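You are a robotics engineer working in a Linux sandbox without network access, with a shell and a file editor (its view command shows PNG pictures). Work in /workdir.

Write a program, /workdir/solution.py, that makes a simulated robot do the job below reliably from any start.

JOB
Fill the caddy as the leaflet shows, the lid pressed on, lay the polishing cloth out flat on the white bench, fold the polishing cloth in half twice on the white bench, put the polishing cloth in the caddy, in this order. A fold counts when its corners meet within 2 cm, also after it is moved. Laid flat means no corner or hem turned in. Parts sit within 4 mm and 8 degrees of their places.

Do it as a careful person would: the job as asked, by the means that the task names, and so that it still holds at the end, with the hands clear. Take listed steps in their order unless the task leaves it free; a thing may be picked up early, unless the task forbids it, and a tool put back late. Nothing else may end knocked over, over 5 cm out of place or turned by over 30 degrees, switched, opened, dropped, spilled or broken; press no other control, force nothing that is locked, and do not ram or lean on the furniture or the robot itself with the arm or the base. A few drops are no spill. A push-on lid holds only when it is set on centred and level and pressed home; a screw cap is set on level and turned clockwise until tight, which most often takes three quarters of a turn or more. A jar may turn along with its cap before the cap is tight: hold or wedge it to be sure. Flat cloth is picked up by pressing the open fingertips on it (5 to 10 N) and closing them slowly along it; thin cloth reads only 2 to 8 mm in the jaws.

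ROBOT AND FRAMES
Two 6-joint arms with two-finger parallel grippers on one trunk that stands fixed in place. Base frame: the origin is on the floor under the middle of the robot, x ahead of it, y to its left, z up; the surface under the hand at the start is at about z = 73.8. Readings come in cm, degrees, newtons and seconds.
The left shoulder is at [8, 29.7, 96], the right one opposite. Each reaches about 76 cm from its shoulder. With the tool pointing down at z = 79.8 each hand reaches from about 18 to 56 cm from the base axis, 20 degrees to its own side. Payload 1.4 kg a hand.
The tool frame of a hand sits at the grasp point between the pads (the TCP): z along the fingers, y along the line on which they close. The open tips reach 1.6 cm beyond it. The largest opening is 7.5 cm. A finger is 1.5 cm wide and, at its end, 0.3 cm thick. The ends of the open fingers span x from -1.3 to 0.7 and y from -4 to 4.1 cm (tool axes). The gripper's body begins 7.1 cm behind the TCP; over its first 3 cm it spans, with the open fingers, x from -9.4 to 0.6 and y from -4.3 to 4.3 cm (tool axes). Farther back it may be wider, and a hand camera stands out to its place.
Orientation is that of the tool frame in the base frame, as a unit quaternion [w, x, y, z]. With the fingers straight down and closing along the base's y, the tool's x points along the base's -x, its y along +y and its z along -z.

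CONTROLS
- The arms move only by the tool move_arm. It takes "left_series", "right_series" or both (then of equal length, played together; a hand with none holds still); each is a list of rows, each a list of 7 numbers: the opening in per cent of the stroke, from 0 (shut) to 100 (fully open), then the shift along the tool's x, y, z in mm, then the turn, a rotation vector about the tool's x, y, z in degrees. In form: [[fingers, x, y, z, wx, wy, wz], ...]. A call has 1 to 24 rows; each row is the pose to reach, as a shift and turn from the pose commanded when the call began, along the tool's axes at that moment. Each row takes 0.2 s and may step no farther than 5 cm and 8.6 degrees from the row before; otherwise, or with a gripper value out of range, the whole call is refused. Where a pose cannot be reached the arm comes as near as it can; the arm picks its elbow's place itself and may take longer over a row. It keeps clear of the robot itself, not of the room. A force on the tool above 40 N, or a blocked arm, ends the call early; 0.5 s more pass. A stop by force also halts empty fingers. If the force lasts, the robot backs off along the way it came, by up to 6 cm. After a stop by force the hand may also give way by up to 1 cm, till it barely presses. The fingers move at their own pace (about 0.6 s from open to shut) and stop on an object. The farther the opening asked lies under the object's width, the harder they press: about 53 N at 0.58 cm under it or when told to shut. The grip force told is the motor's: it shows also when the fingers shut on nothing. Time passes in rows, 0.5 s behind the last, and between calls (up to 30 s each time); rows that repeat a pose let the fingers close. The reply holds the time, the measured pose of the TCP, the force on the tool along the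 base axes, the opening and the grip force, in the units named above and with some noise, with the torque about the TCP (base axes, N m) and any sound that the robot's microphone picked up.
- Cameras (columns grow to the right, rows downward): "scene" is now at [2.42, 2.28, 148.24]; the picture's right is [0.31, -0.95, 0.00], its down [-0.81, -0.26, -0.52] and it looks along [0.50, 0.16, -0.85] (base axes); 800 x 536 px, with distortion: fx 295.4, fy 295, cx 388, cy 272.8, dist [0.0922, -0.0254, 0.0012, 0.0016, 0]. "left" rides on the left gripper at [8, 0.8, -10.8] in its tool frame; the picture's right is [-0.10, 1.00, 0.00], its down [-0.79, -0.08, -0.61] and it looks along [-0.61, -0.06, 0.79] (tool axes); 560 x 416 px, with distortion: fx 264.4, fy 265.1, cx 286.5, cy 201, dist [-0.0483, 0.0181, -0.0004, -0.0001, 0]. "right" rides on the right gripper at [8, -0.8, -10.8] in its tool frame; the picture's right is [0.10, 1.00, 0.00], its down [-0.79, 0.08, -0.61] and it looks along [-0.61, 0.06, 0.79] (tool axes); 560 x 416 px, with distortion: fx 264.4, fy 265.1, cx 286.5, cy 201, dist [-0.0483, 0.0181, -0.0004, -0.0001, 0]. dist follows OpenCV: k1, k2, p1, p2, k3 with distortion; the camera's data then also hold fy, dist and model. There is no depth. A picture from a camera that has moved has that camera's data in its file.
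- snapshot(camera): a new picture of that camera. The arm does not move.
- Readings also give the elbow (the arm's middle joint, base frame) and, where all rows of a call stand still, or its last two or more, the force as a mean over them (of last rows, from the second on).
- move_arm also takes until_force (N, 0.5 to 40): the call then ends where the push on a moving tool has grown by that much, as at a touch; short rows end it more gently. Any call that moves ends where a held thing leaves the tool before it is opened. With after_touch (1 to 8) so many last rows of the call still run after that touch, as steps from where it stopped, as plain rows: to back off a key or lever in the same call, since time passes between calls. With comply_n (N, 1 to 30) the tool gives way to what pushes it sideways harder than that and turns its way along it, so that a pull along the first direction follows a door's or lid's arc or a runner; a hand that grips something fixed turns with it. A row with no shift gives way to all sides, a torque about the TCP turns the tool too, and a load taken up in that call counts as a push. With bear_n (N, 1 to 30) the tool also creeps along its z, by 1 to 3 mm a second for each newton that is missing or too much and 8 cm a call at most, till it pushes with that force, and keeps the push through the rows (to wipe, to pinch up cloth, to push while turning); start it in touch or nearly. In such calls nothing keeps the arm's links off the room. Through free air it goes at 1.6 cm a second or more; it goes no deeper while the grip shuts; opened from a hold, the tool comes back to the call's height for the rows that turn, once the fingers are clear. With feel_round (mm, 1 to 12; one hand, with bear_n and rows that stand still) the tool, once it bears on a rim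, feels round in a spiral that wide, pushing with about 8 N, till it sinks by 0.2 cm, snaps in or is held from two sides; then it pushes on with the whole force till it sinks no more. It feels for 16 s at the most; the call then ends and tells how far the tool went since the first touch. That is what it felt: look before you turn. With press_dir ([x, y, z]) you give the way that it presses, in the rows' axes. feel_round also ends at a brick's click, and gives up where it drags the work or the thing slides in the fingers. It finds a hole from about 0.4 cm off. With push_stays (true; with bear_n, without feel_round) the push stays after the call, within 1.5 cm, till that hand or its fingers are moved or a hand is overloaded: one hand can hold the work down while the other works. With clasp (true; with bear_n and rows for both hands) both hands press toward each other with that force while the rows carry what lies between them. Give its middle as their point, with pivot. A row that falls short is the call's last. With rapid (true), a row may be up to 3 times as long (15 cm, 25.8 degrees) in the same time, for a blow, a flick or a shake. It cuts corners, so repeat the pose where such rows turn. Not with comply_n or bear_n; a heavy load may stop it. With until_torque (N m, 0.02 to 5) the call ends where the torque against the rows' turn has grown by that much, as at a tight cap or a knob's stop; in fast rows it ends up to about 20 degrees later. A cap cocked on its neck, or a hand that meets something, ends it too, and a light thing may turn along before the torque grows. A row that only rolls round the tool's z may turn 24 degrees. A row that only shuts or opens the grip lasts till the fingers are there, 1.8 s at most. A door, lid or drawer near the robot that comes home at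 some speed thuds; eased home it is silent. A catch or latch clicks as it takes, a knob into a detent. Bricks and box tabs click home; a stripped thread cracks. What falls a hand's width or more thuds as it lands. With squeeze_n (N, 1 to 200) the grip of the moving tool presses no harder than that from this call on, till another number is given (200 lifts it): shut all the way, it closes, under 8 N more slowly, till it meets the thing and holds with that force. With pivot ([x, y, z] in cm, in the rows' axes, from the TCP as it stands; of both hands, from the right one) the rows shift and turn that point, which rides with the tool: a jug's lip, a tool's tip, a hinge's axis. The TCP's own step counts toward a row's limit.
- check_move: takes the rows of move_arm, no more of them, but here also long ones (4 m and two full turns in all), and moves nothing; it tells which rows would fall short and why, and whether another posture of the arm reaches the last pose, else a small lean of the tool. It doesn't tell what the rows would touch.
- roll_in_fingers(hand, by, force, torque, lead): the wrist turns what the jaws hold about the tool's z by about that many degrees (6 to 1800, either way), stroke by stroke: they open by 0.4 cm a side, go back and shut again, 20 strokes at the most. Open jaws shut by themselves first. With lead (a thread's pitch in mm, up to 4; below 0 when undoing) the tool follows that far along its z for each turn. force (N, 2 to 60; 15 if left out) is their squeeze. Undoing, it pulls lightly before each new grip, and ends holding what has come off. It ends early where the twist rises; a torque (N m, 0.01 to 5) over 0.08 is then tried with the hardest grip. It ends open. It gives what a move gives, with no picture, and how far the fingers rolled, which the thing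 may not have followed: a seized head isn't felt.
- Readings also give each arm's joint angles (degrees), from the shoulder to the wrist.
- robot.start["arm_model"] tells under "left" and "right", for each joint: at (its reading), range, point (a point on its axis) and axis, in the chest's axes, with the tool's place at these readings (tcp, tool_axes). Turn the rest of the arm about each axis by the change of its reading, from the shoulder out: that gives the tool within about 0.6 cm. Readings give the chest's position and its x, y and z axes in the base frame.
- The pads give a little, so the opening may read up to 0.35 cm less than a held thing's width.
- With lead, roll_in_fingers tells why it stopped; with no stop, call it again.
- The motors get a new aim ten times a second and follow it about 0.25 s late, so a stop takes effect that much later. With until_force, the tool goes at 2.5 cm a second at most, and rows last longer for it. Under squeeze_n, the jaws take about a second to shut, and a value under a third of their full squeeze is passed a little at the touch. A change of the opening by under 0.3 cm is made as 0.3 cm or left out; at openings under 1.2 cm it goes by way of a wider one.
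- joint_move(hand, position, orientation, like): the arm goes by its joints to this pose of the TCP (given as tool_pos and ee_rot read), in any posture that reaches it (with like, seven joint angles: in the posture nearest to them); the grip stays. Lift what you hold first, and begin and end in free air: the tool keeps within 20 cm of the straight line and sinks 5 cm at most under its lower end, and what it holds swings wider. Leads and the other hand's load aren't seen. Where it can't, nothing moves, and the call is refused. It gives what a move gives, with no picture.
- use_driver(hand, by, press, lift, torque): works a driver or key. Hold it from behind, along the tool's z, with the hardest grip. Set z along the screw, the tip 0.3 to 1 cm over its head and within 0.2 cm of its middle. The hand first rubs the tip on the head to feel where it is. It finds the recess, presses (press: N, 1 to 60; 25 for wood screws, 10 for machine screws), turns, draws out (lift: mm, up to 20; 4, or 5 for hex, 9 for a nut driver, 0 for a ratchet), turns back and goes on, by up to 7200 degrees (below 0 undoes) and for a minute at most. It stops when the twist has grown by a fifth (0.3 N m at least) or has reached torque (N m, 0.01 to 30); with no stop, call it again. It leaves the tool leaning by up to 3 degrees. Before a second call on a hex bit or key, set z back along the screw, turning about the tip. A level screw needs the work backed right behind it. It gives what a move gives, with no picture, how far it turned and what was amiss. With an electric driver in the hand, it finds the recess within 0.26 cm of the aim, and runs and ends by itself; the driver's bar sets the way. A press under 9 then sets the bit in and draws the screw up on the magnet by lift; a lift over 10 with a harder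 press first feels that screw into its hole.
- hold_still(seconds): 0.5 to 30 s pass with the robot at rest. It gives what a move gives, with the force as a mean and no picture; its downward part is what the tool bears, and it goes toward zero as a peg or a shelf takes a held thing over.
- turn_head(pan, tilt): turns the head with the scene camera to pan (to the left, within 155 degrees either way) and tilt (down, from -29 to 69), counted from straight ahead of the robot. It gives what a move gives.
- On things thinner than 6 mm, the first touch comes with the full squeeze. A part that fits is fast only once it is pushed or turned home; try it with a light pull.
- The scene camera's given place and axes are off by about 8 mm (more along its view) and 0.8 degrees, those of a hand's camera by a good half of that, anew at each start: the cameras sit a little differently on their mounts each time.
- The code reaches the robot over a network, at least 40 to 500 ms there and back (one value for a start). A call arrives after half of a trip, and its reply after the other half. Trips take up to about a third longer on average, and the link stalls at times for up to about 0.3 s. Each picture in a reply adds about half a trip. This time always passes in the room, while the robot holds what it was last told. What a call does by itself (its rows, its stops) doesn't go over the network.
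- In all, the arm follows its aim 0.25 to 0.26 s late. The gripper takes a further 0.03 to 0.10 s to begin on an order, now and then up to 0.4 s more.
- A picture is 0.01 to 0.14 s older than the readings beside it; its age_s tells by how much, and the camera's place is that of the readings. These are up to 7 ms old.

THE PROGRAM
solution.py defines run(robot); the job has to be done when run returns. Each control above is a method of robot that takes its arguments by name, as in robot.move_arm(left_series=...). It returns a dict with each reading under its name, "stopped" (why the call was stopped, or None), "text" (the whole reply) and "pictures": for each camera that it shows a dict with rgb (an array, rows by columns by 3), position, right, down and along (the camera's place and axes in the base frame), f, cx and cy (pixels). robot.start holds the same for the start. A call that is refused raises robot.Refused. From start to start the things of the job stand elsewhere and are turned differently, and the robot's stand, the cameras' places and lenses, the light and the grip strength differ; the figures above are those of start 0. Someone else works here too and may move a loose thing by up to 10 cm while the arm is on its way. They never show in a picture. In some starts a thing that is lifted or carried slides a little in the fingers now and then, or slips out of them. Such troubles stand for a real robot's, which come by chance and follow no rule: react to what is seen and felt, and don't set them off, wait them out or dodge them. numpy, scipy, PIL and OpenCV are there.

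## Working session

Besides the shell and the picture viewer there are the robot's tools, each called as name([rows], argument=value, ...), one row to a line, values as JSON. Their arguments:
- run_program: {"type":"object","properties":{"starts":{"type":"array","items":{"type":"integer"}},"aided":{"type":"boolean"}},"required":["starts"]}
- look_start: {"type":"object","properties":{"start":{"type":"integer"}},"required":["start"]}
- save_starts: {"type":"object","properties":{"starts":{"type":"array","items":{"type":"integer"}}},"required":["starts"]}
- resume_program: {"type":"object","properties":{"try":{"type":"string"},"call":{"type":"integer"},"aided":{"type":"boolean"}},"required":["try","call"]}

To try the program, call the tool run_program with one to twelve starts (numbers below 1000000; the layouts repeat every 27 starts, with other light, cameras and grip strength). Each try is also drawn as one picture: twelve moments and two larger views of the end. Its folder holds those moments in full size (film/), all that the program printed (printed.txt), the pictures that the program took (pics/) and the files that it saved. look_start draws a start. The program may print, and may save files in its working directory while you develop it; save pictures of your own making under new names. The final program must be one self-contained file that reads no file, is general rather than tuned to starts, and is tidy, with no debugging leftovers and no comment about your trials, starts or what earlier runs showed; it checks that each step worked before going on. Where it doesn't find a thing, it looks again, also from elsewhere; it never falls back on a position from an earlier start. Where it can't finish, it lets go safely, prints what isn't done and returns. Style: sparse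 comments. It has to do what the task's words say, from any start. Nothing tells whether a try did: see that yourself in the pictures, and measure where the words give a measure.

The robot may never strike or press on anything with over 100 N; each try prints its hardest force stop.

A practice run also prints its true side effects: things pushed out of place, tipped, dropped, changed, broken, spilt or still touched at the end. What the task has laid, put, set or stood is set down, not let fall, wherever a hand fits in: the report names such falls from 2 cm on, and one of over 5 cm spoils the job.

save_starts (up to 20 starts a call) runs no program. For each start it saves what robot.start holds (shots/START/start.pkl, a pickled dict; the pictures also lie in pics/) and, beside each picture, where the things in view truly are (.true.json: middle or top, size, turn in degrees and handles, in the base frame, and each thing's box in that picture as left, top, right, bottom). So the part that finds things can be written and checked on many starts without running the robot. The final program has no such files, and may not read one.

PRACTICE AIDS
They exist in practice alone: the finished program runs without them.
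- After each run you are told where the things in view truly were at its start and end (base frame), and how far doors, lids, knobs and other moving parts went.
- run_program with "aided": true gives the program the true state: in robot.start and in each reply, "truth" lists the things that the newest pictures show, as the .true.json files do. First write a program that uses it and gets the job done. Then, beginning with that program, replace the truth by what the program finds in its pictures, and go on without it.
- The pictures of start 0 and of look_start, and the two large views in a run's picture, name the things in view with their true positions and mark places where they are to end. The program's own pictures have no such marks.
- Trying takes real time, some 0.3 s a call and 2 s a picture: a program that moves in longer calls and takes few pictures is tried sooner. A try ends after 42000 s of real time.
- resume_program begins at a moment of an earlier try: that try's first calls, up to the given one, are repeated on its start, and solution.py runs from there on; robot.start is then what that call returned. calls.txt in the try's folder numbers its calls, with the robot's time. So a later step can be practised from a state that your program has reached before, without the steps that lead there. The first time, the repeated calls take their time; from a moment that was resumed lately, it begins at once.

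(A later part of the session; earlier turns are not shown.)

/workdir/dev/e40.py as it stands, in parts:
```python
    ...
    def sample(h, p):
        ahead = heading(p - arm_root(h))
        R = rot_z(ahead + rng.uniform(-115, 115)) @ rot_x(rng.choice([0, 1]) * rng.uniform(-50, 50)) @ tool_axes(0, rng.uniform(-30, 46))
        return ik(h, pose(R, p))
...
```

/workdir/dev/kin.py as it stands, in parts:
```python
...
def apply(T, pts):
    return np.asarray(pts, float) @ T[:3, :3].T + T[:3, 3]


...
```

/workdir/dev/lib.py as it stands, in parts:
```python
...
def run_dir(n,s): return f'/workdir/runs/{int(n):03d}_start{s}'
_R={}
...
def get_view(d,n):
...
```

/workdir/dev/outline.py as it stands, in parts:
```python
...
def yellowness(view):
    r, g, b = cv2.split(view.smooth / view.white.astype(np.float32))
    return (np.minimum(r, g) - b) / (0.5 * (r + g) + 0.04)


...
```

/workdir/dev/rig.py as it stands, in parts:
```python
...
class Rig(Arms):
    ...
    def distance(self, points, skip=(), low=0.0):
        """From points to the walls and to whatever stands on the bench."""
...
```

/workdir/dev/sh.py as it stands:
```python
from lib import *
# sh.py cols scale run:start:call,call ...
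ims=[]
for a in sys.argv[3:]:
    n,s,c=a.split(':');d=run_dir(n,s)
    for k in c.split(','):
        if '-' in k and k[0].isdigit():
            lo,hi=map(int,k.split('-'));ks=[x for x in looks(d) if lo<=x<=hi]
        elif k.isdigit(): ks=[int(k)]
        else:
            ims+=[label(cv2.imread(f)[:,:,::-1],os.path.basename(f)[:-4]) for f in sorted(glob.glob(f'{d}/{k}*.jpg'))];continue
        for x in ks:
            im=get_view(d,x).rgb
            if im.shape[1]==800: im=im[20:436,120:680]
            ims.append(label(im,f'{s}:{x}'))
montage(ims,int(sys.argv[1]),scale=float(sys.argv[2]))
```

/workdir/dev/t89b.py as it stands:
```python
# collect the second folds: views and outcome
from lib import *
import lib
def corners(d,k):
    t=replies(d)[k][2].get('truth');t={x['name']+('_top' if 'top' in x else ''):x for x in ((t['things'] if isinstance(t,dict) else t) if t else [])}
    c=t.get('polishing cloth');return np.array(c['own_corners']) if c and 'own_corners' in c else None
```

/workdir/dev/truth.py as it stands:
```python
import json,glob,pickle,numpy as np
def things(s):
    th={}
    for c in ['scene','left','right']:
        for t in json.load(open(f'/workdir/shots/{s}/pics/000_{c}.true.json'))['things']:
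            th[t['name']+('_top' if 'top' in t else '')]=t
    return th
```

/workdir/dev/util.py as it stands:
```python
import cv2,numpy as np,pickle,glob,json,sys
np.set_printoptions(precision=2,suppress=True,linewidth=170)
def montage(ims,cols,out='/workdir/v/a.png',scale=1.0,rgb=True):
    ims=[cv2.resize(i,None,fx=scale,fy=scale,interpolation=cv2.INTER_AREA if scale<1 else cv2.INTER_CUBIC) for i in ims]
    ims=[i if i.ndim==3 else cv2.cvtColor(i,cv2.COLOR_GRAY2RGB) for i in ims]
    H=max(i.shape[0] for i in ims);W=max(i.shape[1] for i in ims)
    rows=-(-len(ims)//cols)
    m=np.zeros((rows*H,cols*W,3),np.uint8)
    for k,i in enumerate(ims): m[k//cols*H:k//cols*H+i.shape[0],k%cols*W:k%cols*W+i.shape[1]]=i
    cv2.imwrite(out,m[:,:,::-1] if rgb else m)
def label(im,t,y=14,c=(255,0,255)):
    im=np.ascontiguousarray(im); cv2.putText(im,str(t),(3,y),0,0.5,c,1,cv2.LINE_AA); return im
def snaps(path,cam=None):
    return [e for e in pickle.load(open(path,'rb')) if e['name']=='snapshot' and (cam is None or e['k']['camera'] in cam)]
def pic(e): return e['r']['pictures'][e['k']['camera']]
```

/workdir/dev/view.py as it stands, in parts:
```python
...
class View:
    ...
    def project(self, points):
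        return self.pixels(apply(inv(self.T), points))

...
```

View /workdir/v/a.png

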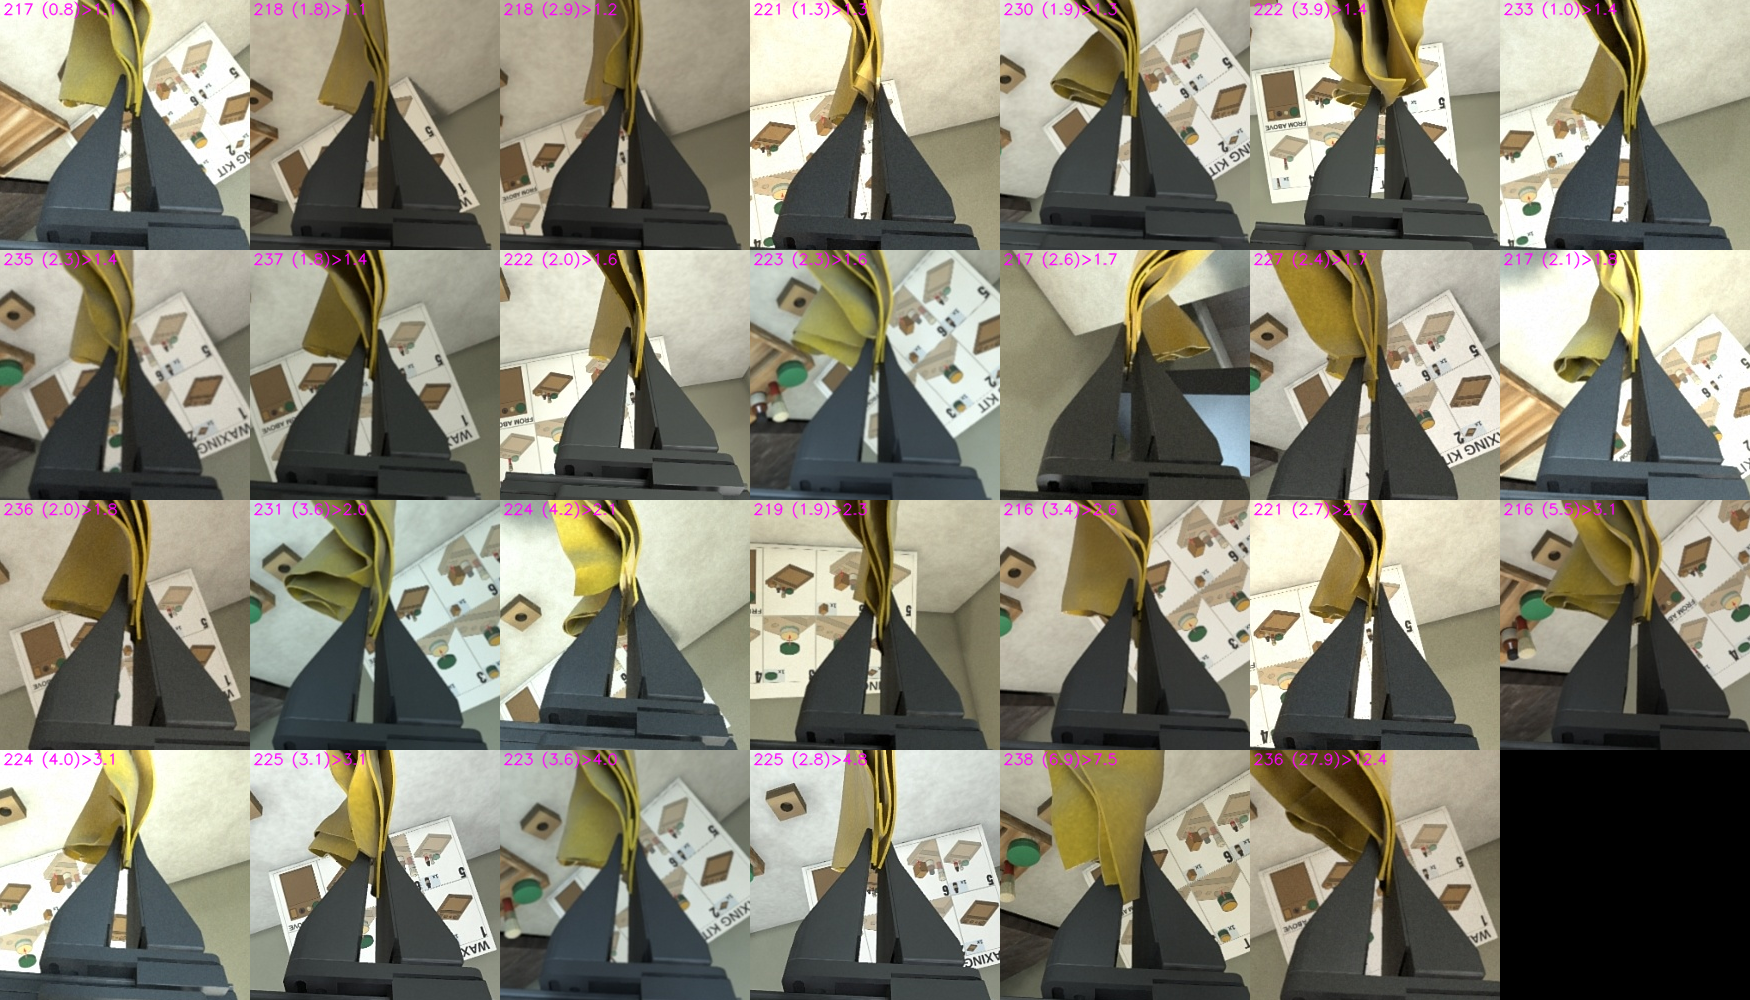

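```bash
cd /workdir/dev; cat > t109.py <<'E'
from lib import *
import lib,re
H=[]
for n in sys.argv[1:]:
  for d in sorted(glob.glob(f'/workdir/runs/{n}_start*')):
    stow=0;row=[]
    for l in open(d+'/log.txt'):
        w=l.split()
        if len(w)<5: continue
        if w[2]=='FOLD': stow='a0' in w;row=[]
        if stow and w[2]=='T' and w[4] in('lift','down'):
            P=np.array([list(map(float,x.split())) for x in re.findall(r'\d\[([^]]*)\]',l)]);row.append((int(w[0]),spatial.distance.pdist(P).max() if len(P)==4 else 99))
        if stow and w[2]=='T' and w[4]=='off' and len(row)>2:
            out=[]
            for k,sp in row:
                v=get_view(d,k);tool=v.info['tools'][v.hand]
                run,u=np.meshgrid(np.linspace(0.2,2.0,10),np.linspace(-1,1,21))
                P=np.stack([0.6+0*run,u*(0.5+0.35*run),1.55-run],-1)
                out.append(np.mean(sample(yellowness(v),v.project(apply(tool,P)))>0.3))
            H.append((row[1][1],'%s (%.1f)>%s %s'%(d[-3:],row[1][1],w[-1],np.round(out,2))))
    lib._R.clear()
print('\n'.join(x for _,x in sorted(H)))
E
python t109.py 135 136
```

```text
217 (0.8)>1.1 [0.47 0.54 0.68]
233 (1.0)>1.4 [0.63 0.7  0.52]
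221 (1.3)>1.3 [0.28 0.43 0.46]
218 (1.8)>1.1 [0.6  0.43 0.79]
237 (1.8)>1.4 [0.57 0.6  0.83]
230 (1.9)>1.3 [0.56 0.53 0.52]
219 (1.9)>2.3 [0.8  0.76 0.76]
222 (2.0)>1.6 [0.64 0.47 0.57]
236 (2.0)>1.8 [0.52 0.58 0.52]
217 (2.1)>1.8 [0.32 0.32 0.44]
223 (2.3)>1.6 [0.5  0.48 0.46]
235 (2.3)>1.4 [0.65 0.56 0.67]
227 (2.4)>1.7 [0.73 0.67 0.62]
217 (2.6)>1.7 [0.45 0.57 0.43]
221 (2.7)>2.7 [0.51 0.46 0.49]
225 (2.8)>4.8 [0.53 0.58 0.56]
218 (2.9)>1.2 [0.69 0.59 0.86]
225 (3.1)>3.1 [0.92 0.8  0.77]
216 (3.4)>2.6 [0.28 0.38 0.6 ]
231 (3.6)>2.0 [0.68 0.55 0.8 ]
223 (3.6)>4.0 [0.54 0.55 0.74]
222 (3.9)>1.4 [0.79 0.76 0.57]
224 (4.0)>3.1 [0.7  0.62 0.44]
224 (4.2)>2.1 [0.38 0.47 0.47]
216 (5.5)>3.1 [0.4  0.45 0.63]
238 (6.9)>7.5 [0.72 0.66 0.9 ]
236 (27.9)>12.4 [0.79 0.76 0.75]
```

```bash
cd /workdir/dev; python sh.py 6 0.8 136:229:c368,c420,c456,c750,c801,c838,c1186,c1257,c1293 136:232:c545,c635,c687,c928,c982,c1018,c1222,c1273,c1311 136:239:c625,c722,c758,c988,c1041,c1078
```

```text
(no output)
```

View /workdir/v/a.png

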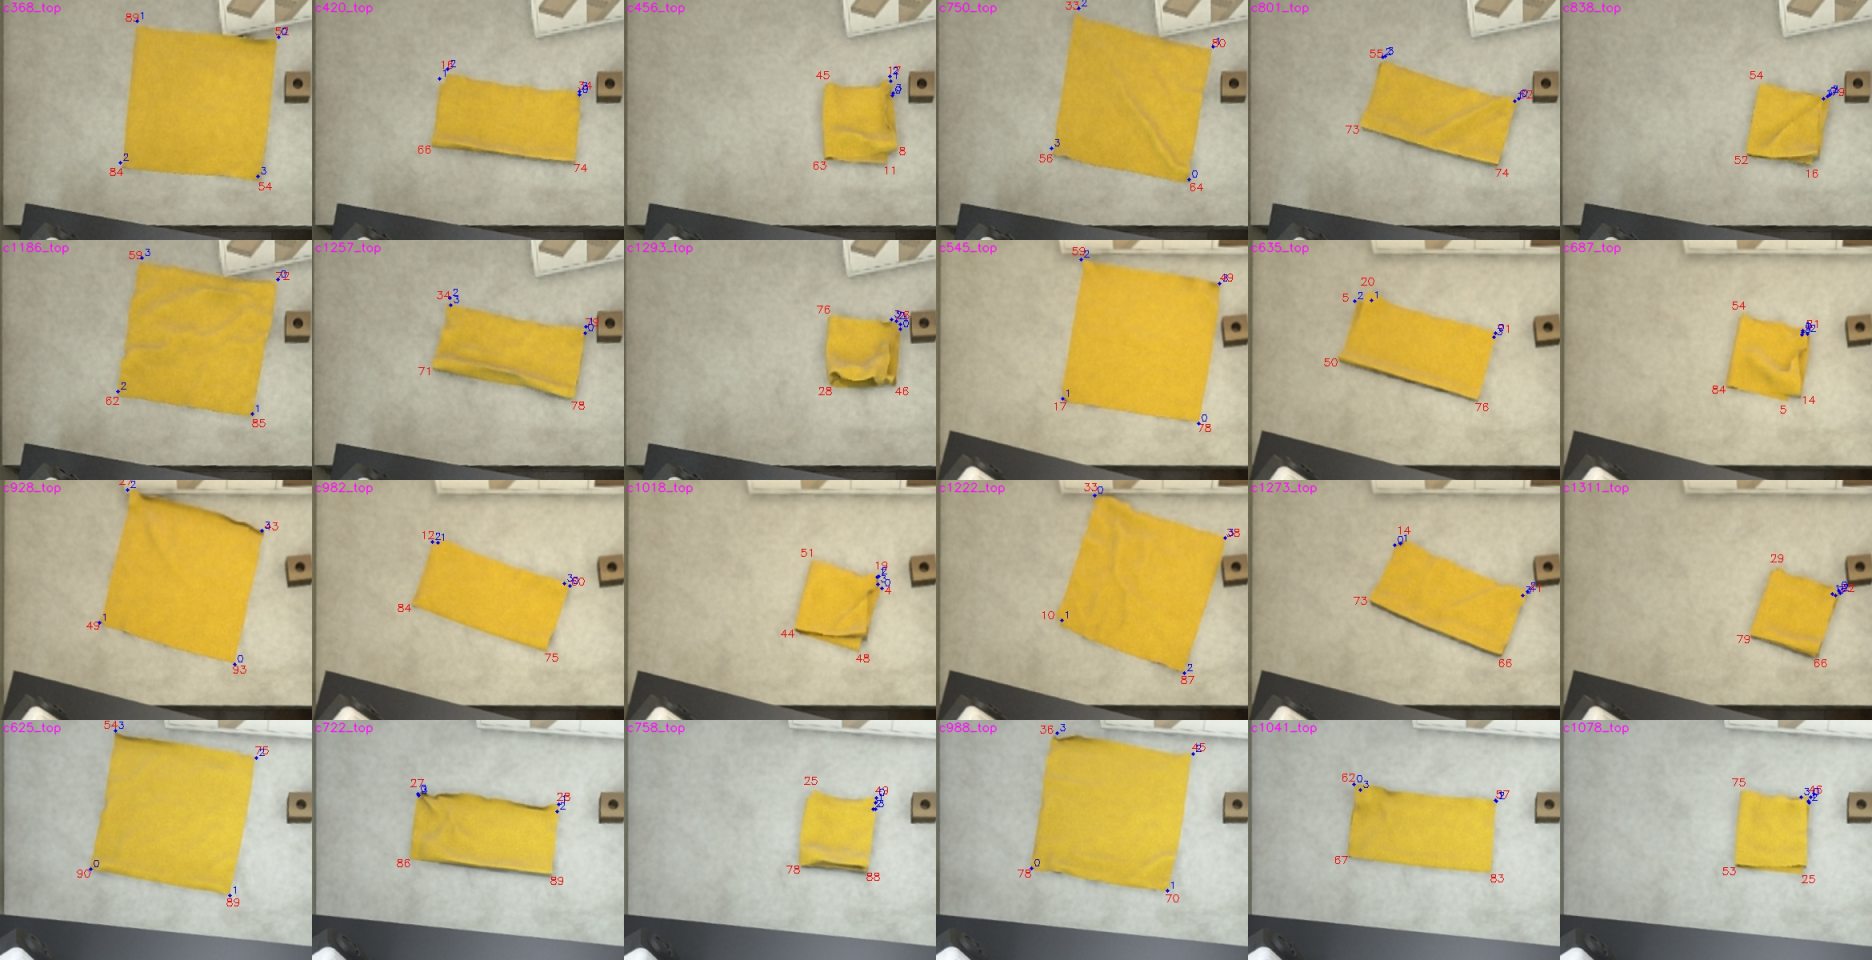

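```bash
cd /workdir/dev; (./lg 136 235 480 541; ./lg 136 239 385 447;  ./lg 136 230 390 425; ./lg 136 233 305 370) | grep "corner\|under\|sweep" | cut -c1-130 | sed 's/ b [-0-9]* l 0//'; cat > t110.py <<'E'
from lib import *
ims=[]
for a in sys.argv[1:]:
    n,s,lo,hi=map(int,a.split(':'));d=run_dir(n,s)
    for l in open(d+'/log.txt'):
        w=l.split()
        if len(w)>4 and w[0].isdigit() and lo<=int(w[0])<=hi and (w[2]=='corner' or w[4]=='under'):
            ims.append(label(get_view(d,int(w[0])).rgb[:330,60:500].copy(),'%d:%s'%(s,w[0])))
montage(ims,6,scale=.72)
E
python t110.py 136:235:485:525 136:239:388:428 136:230:390:425 136:233:305:345
```

```text
480 804s sweep right 22 0.22 0.00
484 809s corner [ 1.5 -1.6] seen-true [-1.9 0.5 -0.2]
492 823s T l under 6.96 tip [2.8 4.6 1.7] 1[2.1 -0.7 0.2] 
492 823s sweep left 15 6.96 0.50
497 831s corner [ 0.3 -0.2] seen-true [-1.9 0.5 -0.3]
504 844s T l under 6.96 tip [3.0 4.5 1.7] 1[1.9 -0.7 0.4] 
507 850s sweep left 10 0.00 0.50
512 856s corner [ 0. -0.1] seen-true [-1.8 0.7 -0.3]
519 869s T l under 7.00 tip [2.9 4.6 1.7] 1[1.8 -0.7 0.3] 
522 875s sweep left 22 0.00 0.60
527 881s corner [0. 0.] seen-true [-1.8 0.7 -0.2]
534 894s T l under 7.00 tip [2.8 4.7 1.8] 1[1.8 -0.7 0.4] 
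537 900s sweep left 18 0.00 0.50
386 769s sweep right 15 0.19 0.90
390 775s corner [ 0.4 -0.8] seen-true [-0.5 -0.7 -0.1]
397 789s T l under 6.94 tip [2.7 4.7 2.2] 3[0.2 1.9 0.1] 
397 789s sweep left 15 6.94 0.60
403 798s corner [ 0.1 -0.1] seen-true [-0.6 -0.7 -0.2]
410 813s T l under 6.94 tip [2.8 4.9 2.3] 3[0.5 0.8 0.3] 
413 820s sweep left 10 0.00 0.80
418 827s corner [-0.1 0.1] seen-true [-0.5 -0.7 -0.2]
425 841s T l under 7.01 tip [3.0 4.6 2.1] 3[0.1 1.6 0.1] 
428 848s sweep left 22 0.00 0.60
433 855s corner [-0.1 -0. ] seen-true [-0.6 -0.7 -0.2]
440 869s T l under 7.01 tip [2.9 4.7 2.2] 3[0.3 1.6 0.1] 
443 877s sweep left 18 0.00 0.60
392 720s sweep left 15 0.20 1.10
396 727s corner [ 1.6 -1.3] seen-true [ 0.6 -0.6 0.1]
402 742s T r under 7.05 tip [2.7 4.8 2.4] 1[-0.6 1.6 -0.0] 
402 742s sweep right 15 7.05 0.00
407 751s corner [0.1 0.1] seen-true [ 0.7 -0.5 0.1]
413 765s T r under 7.05 tip [2.9 4.7 2.3] 1[-0.6 1.4 -0.0] 
413 765s sweep right 10 7.05 0.00
418 774s corner [0.1 0. ] seen-true [ 0.7 -0.4 0.1]
424 788s T r under 7.05 tip [2.7 4.7 2.4] 1[-0.9 1.5 0.1] 
311 599s corner [-0.4 -0.1] seen-true [-1.2 -0.1 -0.5]
318 612s T l under 6.94 tip [2.8 4.8 2.4] 0[1.5 1.4 2.4] 
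318 612s sweep left 15 6.94 0.00
323 621s corner [-0.3 0.2] seen-true [-1.3 -0.1 -0.6]
330 635s T l under 6.94 tip [2.8 4.5 2.3] 0[1.2 1.2 1.7] 
333 641s sweep left 10 0.21 0.60
337 647s corner [ 1.4 -0.6] seen-true [-0.1 -0.3 0.1]
343 660s T r under 6.94 tip [2.9 4.8 2.7] 3[-0.0 1.8 0.7] 
343 660s sweep right 15 6.94 0.00
348 668s corner [-0.2 0.5] seen-true [-0.4 -0.1 0.1]
354 681s T r under 7.04 tip [2.9 4.8 2.8] 3[0.5 2.2 0.4] 
354 681s sweep right 10 7.04 0.00
359 689s corner [-0.3 0.5] seen-true [-0.8 0.2 0.1]
365 702s T r under 7.04 tip [3.0 4.9 2.8] 3[0.8 1.9 0.4] 
368 708s sweep right 22 0.29 0.10
```

View /workdir/v/a.png

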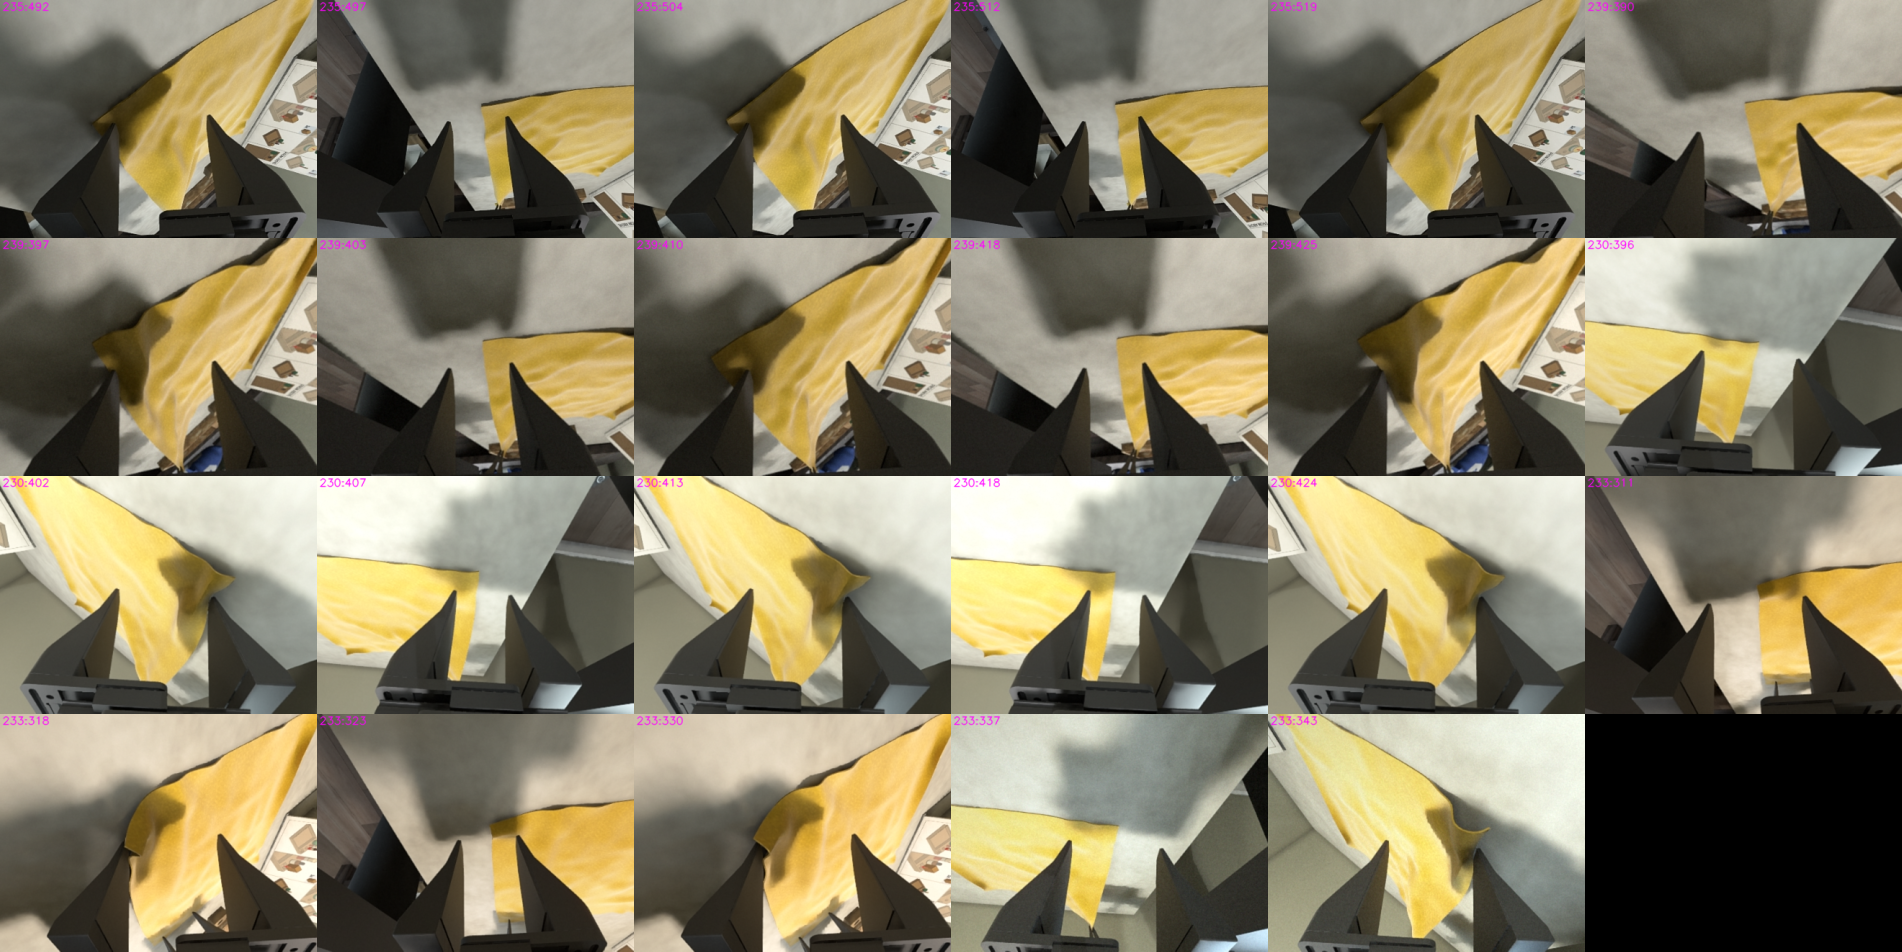

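```bash
cd /workdir/dev; cat t96.py; cat world.py | sed -n 1,182p
```

```text
from lib import *
import lib,re
from t89b import corners
np.set_printoptions(precision=1,suppress=True,linewidth=220,formatter={'float':lambda x:'%.1f'%x})
rows=[]
for n in sys.argv[1:]:
  for d in sorted(glob.glob(f'/workdir/runs/{n}_start*')):
    if not os.path.exists(d+'/replies.pkl'): continue
    kind=0;S={}
    for l in [' '.join(l.split()) for l in open(d+'/log.txt')]:
        w=l.split()
        if len(w)<4: continue
        if w[2]=='CLOTH':
            if kind==1 and w[3]=='1' and len(S)==2:
                P=corners(d,max(k for k in looks(d) if k<=int(w[0])))
                for h,o in (('left','right'),('right','left')):
                    i,j=S[h][0],S[o][0];m=(2*i-j)%4;al=unit((P[j]-P[i])*LEVEL);iw=left_of(al)*(-1 if left_of(al)[0]>0 else 1)
                    rows.append((S[h][1],S[h][2],S[h][3],S[h][4],np.array([al,iw,UP])@(P[i]-P[m]),h[0]+str(list(S).index(h)+1),'%s:%s'%(d[-3:],w[0]),z[i],z[m]))
            z=(re.findall(r'open [\d.]+ \[(.*?)\]',l) or [''])[0].split();kind=0
        if w[2]=='FOLD': kind=1 if ' tow ' in l else 2;S={}
        if w[2]=='T' and w[4]=='under': u=l
        if w[2]=='sweep' and kind==1:
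            m=re.search(r' (\d)\[(.*?)\]',u)
            if m: S[w[3]]=(int(m[1]),float(w[6]),w[4],w[5],np.array(m[2].split(),float))
    lib._R.clear()
for r in sorted(rows,key=by_score): print(*r)


# ---------------------------------------------------------------- the things of the job

CADDY_TOP, CADDY_FLOOR = 3.0, 0.6
POCKET_ROW, POCKET_DEPTH = 10.8, CADDY_TOP - CADDY_FLOOR
POCKET = {"tin": -7.2, "brush": -2.0, "flask": 2.5, "cork": 7.91}
TRAY_MIDDLE, TRAY_HALF = np.array([0.0, -4.0, CADDY_FLOOR]), 10.0
BENCH_HALF = np.array([34.8, 48.2])
LEAFLET_FACE = np.array([[0, -21, 0.2], [14.3, -21, 26.5], [14.3, 21, 26.5], [0, 21, 0.2]])
PARTS = ("tin", "lid", "brush", "flask", "cork")
SHAPES = {
    "bench": Wire([stroke(rectangle([0, 0, 0], BENCH_HALF), 1.0, True),
                   stroke(rectangle([0, 0, -3], BENCH_HALF)[[0, 3]], 2.0)]),
    "leaflet": Wire([stroke(LEAFLET_FACE, 1.0, True)]),
    "caddy": Box([21.4, 29.4, CADDY_TOP], "wood", 0.8, [
        ring([POCKET["tin"], POCKET_ROW, CADDY_TOP], 2.8, 48),
        ring([POCKET["brush"], POCKET_ROW, CADDY_TOP], 0.99, 28),
        ring([POCKET["flask"], POCKET_ROW, CADDY_TOP], 1.7, 36),
        stroke(rectangle([POCKET["cork"], POCKET_ROW, CADDY_TOP], [1.95, 2.65]), 0.4, True),
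        stroke(rectangle([0, TRAY_MIDDLE[1], CADDY_TOP], [TRAY_HALF] * 2), 1.0, True)]),
    "stand": Box([5.0, 5.0, 2.4], "olive", top=[ring([0, 0, 2.4], 1.05, 16)]),
    "tin": Lathe([(2.68, 0), (2.7, 0.45), (2.7, 3.1), (2.68, 4.32)], [1, 2, 3], "- green - yellow"),
    "lid": Lathe([(2.94, 0), (2.94, 0.95), (2.84, 1.08)], [0, 2], "green - green"),
    "brush": Lathe([(0.85, 0), (0.85, 4.4), (1.02, 5.8), (1.12, 5.85), (1.16, 7.9), (1.5, 10.7), (1.0, 11)],
                   [0, 2], "red red - - bristle - bristle"),
    "flask": Lathe([(1.55, 0), (1.57, 2.5), (1.57, 5.1), (1.55, 5.7), (0.95, 6.9), (1.0, 6.95), (1.0, 8.3)],
                   [0, 1, 2, 6], "brown pale - brown - black black"),
    "cork": Box([3.5, 4.9, 4.75], "wood"),
}


class World:
    """Kalman filter over the cameras' and joints' errors and the places of the things."""

    PLAY = np.array([0.14, 0.14, 0.2, 0.25, 0.2, 0.2])

    def __init__(self, mounts):
        self.mounts = mounts
        self.x, self.P, self.slot = np.zeros(0), np.zeros((0, 0)), {}
        self.rest, self.on, self.q = {}, {}, {}
        self.seen_from = {hand: np.zeros(6) for hand in HANDS}
        self.reset("head", np.zeros(6), [0.5, 0.5, 0.8, 0.55, 0.55, 0.55])
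        for hand in HANDS:
            self.reset((hand, "joints"), np.zeros(6), [0.9, 1.3, 1.6, 2.8, 2.2, 2.6])
            self.reset((hand, "play"), np.zeros(6), self.PLAY)
            self.reset((hand, "mount"), np.zeros(6), [0.3, 0.3, 0.5, 0.3, 0.3, 0.3])

    def reset(self, key, value, spread):
        if key not in self.slot:
            self.slot[key] = slice(len(self.x), len(self.x) + len(value))
            self.x, self.P = np.pad(self.x, (0, len(value))), np.pad(self.P, (0, len(value)))
        s = self.slot[key]
        self.x[s], self.P[s], self.P[:, s] = value, 0, 0
        self.loosen(key, spread)

    def loosen(self, key, spread):
        s = self.slot[key]
        self.P[s, s] += np.diag(np.square(spread))

    def put(self, name, T, spread=(0.6, 0.6, 0, 0, 0, 5), on=None):
        """Notes a thing at T; it rests on the bench, or goes with another thing or a hand."""
        self.on[name] = on
        self.rest[name] = inv(self.carrier(on, self.x)) @ T
        self.reset(name, np.zeros(6), spread)

    def forget(self, name):
        self.rest.pop(name, None)
        self.on.pop(name, None)

    def riders(self, carrier):
        return [name for name, on in self.on.items() if on == carrier]

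    @property
    def level(self):
        return self.x[self.slot["bench"]][3]

    def carrier(self, on, x):
        if on in HANDS:
            return self.tool(on, self.q[on], x)
        return self.place(on, x) if on else pose(p=UP * x[self.slot["bench"]][3])

    def place(self, name, x=None):
        x = self.x if x is None else x
        a = x[self.slot[name]]
        if name == "bench":
            return pose(rot_z(a[2]), a[[0, 1, 3]])
        rest = self.rest[name]
        return self.carrier(self.on[name], x) @ pose(rot_vec(a[3:]) @ rest[:3, :3], rest[:3, 3] + a[:3])

    def mount(self, hand, x=None):
        return self.mounts[hand] @ twist((self.x if x is None else x)[self.slot[hand, "mount"]])

    def kinship(self, hand, q):
        return np.exp(-(norm(q - self.seen_from[hand]) / 45) ** 2)

    def joint_error(self, hand, q, x=None):
        x = self.x if x is None else x
        return x[self.slot[hand, "joints"]] + self.kinship(hand, q) * x[self.slot[hand, "play"]]

    def tool(self, hand, q, x=None):
        return fk(hand, q + self.joint_error(hand, q, x))

    def arm_moved(self, hand, q):
        keep = self.kinship(hand, q) * (0.85 if norm(q - self.seen_from[hand]) > 0.3 else 1)
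        s = self.slot[hand, "play"]
        self.x[s] *= keep
        self.P[s] *= keep
        self.P[:, s] *= keep
        self.loosen((hand, "play"), self.PLAY * np.sqrt(1 - keep ** 2))
        self.seen_from[hand] = q

    def camera(self, view, x=None):
        x = self.x if x is None else x
        if view.hand is None:
            return view.told @ twist(x[self.slot["head"]])
        return self.tool(view.hand, view.q, x) @ self.mount(view.hand, x)

    def keys_of(self, view):
        return ["head"] if view.hand is None else [(view.hand, k) for k in ("joints", "play", "mount")]

    def slope(self, measure, keys):
        H = np.zeros((len(measure(self.x)), len(self.x)))
        here = measure(self.x)
        for i in np.concatenate([np.arange(len(self.x))[self.slot[k]] for k in keys]):
            x = self.x.copy()
            x[i] += 0.01
            H[:, i] = (measure(x) - here) / 0.01
        return H

    def learn(self, miss, keys, noise):
        """Corrects the state so that miss(x) comes near zero; refuses what is too unlikely."""
        H = self.slope(miss, keys)
        S = H @ self.P @ H.T + np.diag(np.square(noise))
        r = miss(self.x)
        if r @ np.linalg.solve(S, r) > 20:
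            return False
        gain = self.P @ H.T @ np.linalg.inv(S)
        self.x, self.P = self.x - gain @ r, self.P - gain @ S @ gain.T
        return True

    def match(self, view, shape, relative, keys, need, noise, commit=True):
        """Fits the shape, seen at relative(x), and learns from it. Gives the share of edges found."""
        T0 = relative(self.x)
        back = inv(T0)
        H = self.slope(lambda x: untwist(back @ relative(x)), keys)
        L = np.linalg.cholesky(H @ self.P @ H.T + np.diag(np.square(noise)))
        fit = locate(view, shape, lambda y: T0 @ twist(L @ y), 6)
        if fit is None or fit.x @ fit.x > 36:
            return 0.0
        if commit and fit.support[0] >= need:
            gain = np.linalg.solve(L, H @ self.P).T
            self.x = self.x + gain @ fit.x
            self.P = self.P - gain @ (np.eye(6) - np.linalg.inv(np.eye(6) + fit.information / 3)) @ gain.T
            view.T = self.camera(view)
        return fit.support[0]

    def observe(self, view, name, need=0.5, commit=True):
        far = norm(self.place(name)[:3, 3] - view.T[:3, 3])
        on = self.on.get(name)
        lean = {"bench": 0.1, "caddy": 0.12, "leaflet": 1.5}.get(name, 0.2 if on else 0.6)
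        noise = [0.02 + (0.006 if name == "leaflet" else 0.0012) * far] * 3 + [lean] * 3
        shape = SHAPES[name]
        if on and name in POCKET:
            foot = (inv(self.place("caddy")) @ self.place(name))[:3, 3] - [POCKET[name], POCKET_ROW, CADDY_TOP]
            shape = Sunk(shape, -foot[2]) if norm(foot[:2]) < 1 and foot[2] < -0.2 else shape
        keys = self.keys_of(view) + ["bench", name] + ["caddy"] * (on == "caddy")
        return self.match(view, shape, lambda x: inv(self.camera(view, x)) @ self.place(name, x),
                          keys, need, noise, commit)

    def observe_all(self, view):
        """Learns the camera's pose from all that stands on the bench together."""
        names = [name for name in self.on if self.on[name] not in HANDS and name != "leaflet"]
        back = inv(self.place("bench"))
        group = Group([(SHAPES[name], back @ self.place(name)) for name in names + ["bench"]])
        return self.match(view, group, lambda x: inv(self.camera(view, x)) @ self.place("bench", x),
                          self.keys_of(view) + ["bench"], 0.25, [0.35] * 3 + [0.4] * 3)

    def observe_fingers(self, view, gap):
        shape = Wire([stroke(P, 0.3) for P in both_fingers(FINGER_OUTLINE, gap)])
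        return self.match(view, shape, lambda x: inv(self.mount(view.hand, x)), [(view.hand, "mount")],
                          0.7, [0.04] * 3 + [0.3] * 3)
```

```bash
cd /workdir/dev; wc -l kin.py view.py shapes.py body.py world.py find.py rig.py parts.py outline.py hands.py cloth.py job.py; cat job.py; cat opt.py
```

```text
   163 kin.py
    64 view.py
   256 shapes.py
   195 body.py
   182 world.py
   186 find.py
   261 rig.py
   526 parts.py
   272 outline.py
   324 hands.py
   758 cloth.py
    26 job.py
  3213 total


# ---------------------------------------------------------------- the job

def run(robot):
    rig = Folder(robot)
    undone = list(PARTS) + ["cloth"]
    try:
        rig.find_room()
        for hand in HANDS:
            rig.calibrate(hand)
        for name in PARTS:
            rig.fit(name)
            dbg("stage", rig, name)
            undone.remove(name)
        rig.pack_cloth()
        if rig.untidy > 2:
            print("The cloth is put away, but its corners may be over 2 cm apart.")
    except (Trouble, robot.Refused) as trouble:
        print(f"Stopped, as {trouble}. Not packed: {', '.join(undone)}.")
        with contextlib.suppress(Trouble, robot.Refused):
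            rig.unload()
            rig.put_down()
    if "bench" in rig.world.slot:
        rig.park()
    dbg("end", rig)
MAXN = 60; DOWN = 1; LIMIT = 6600
```

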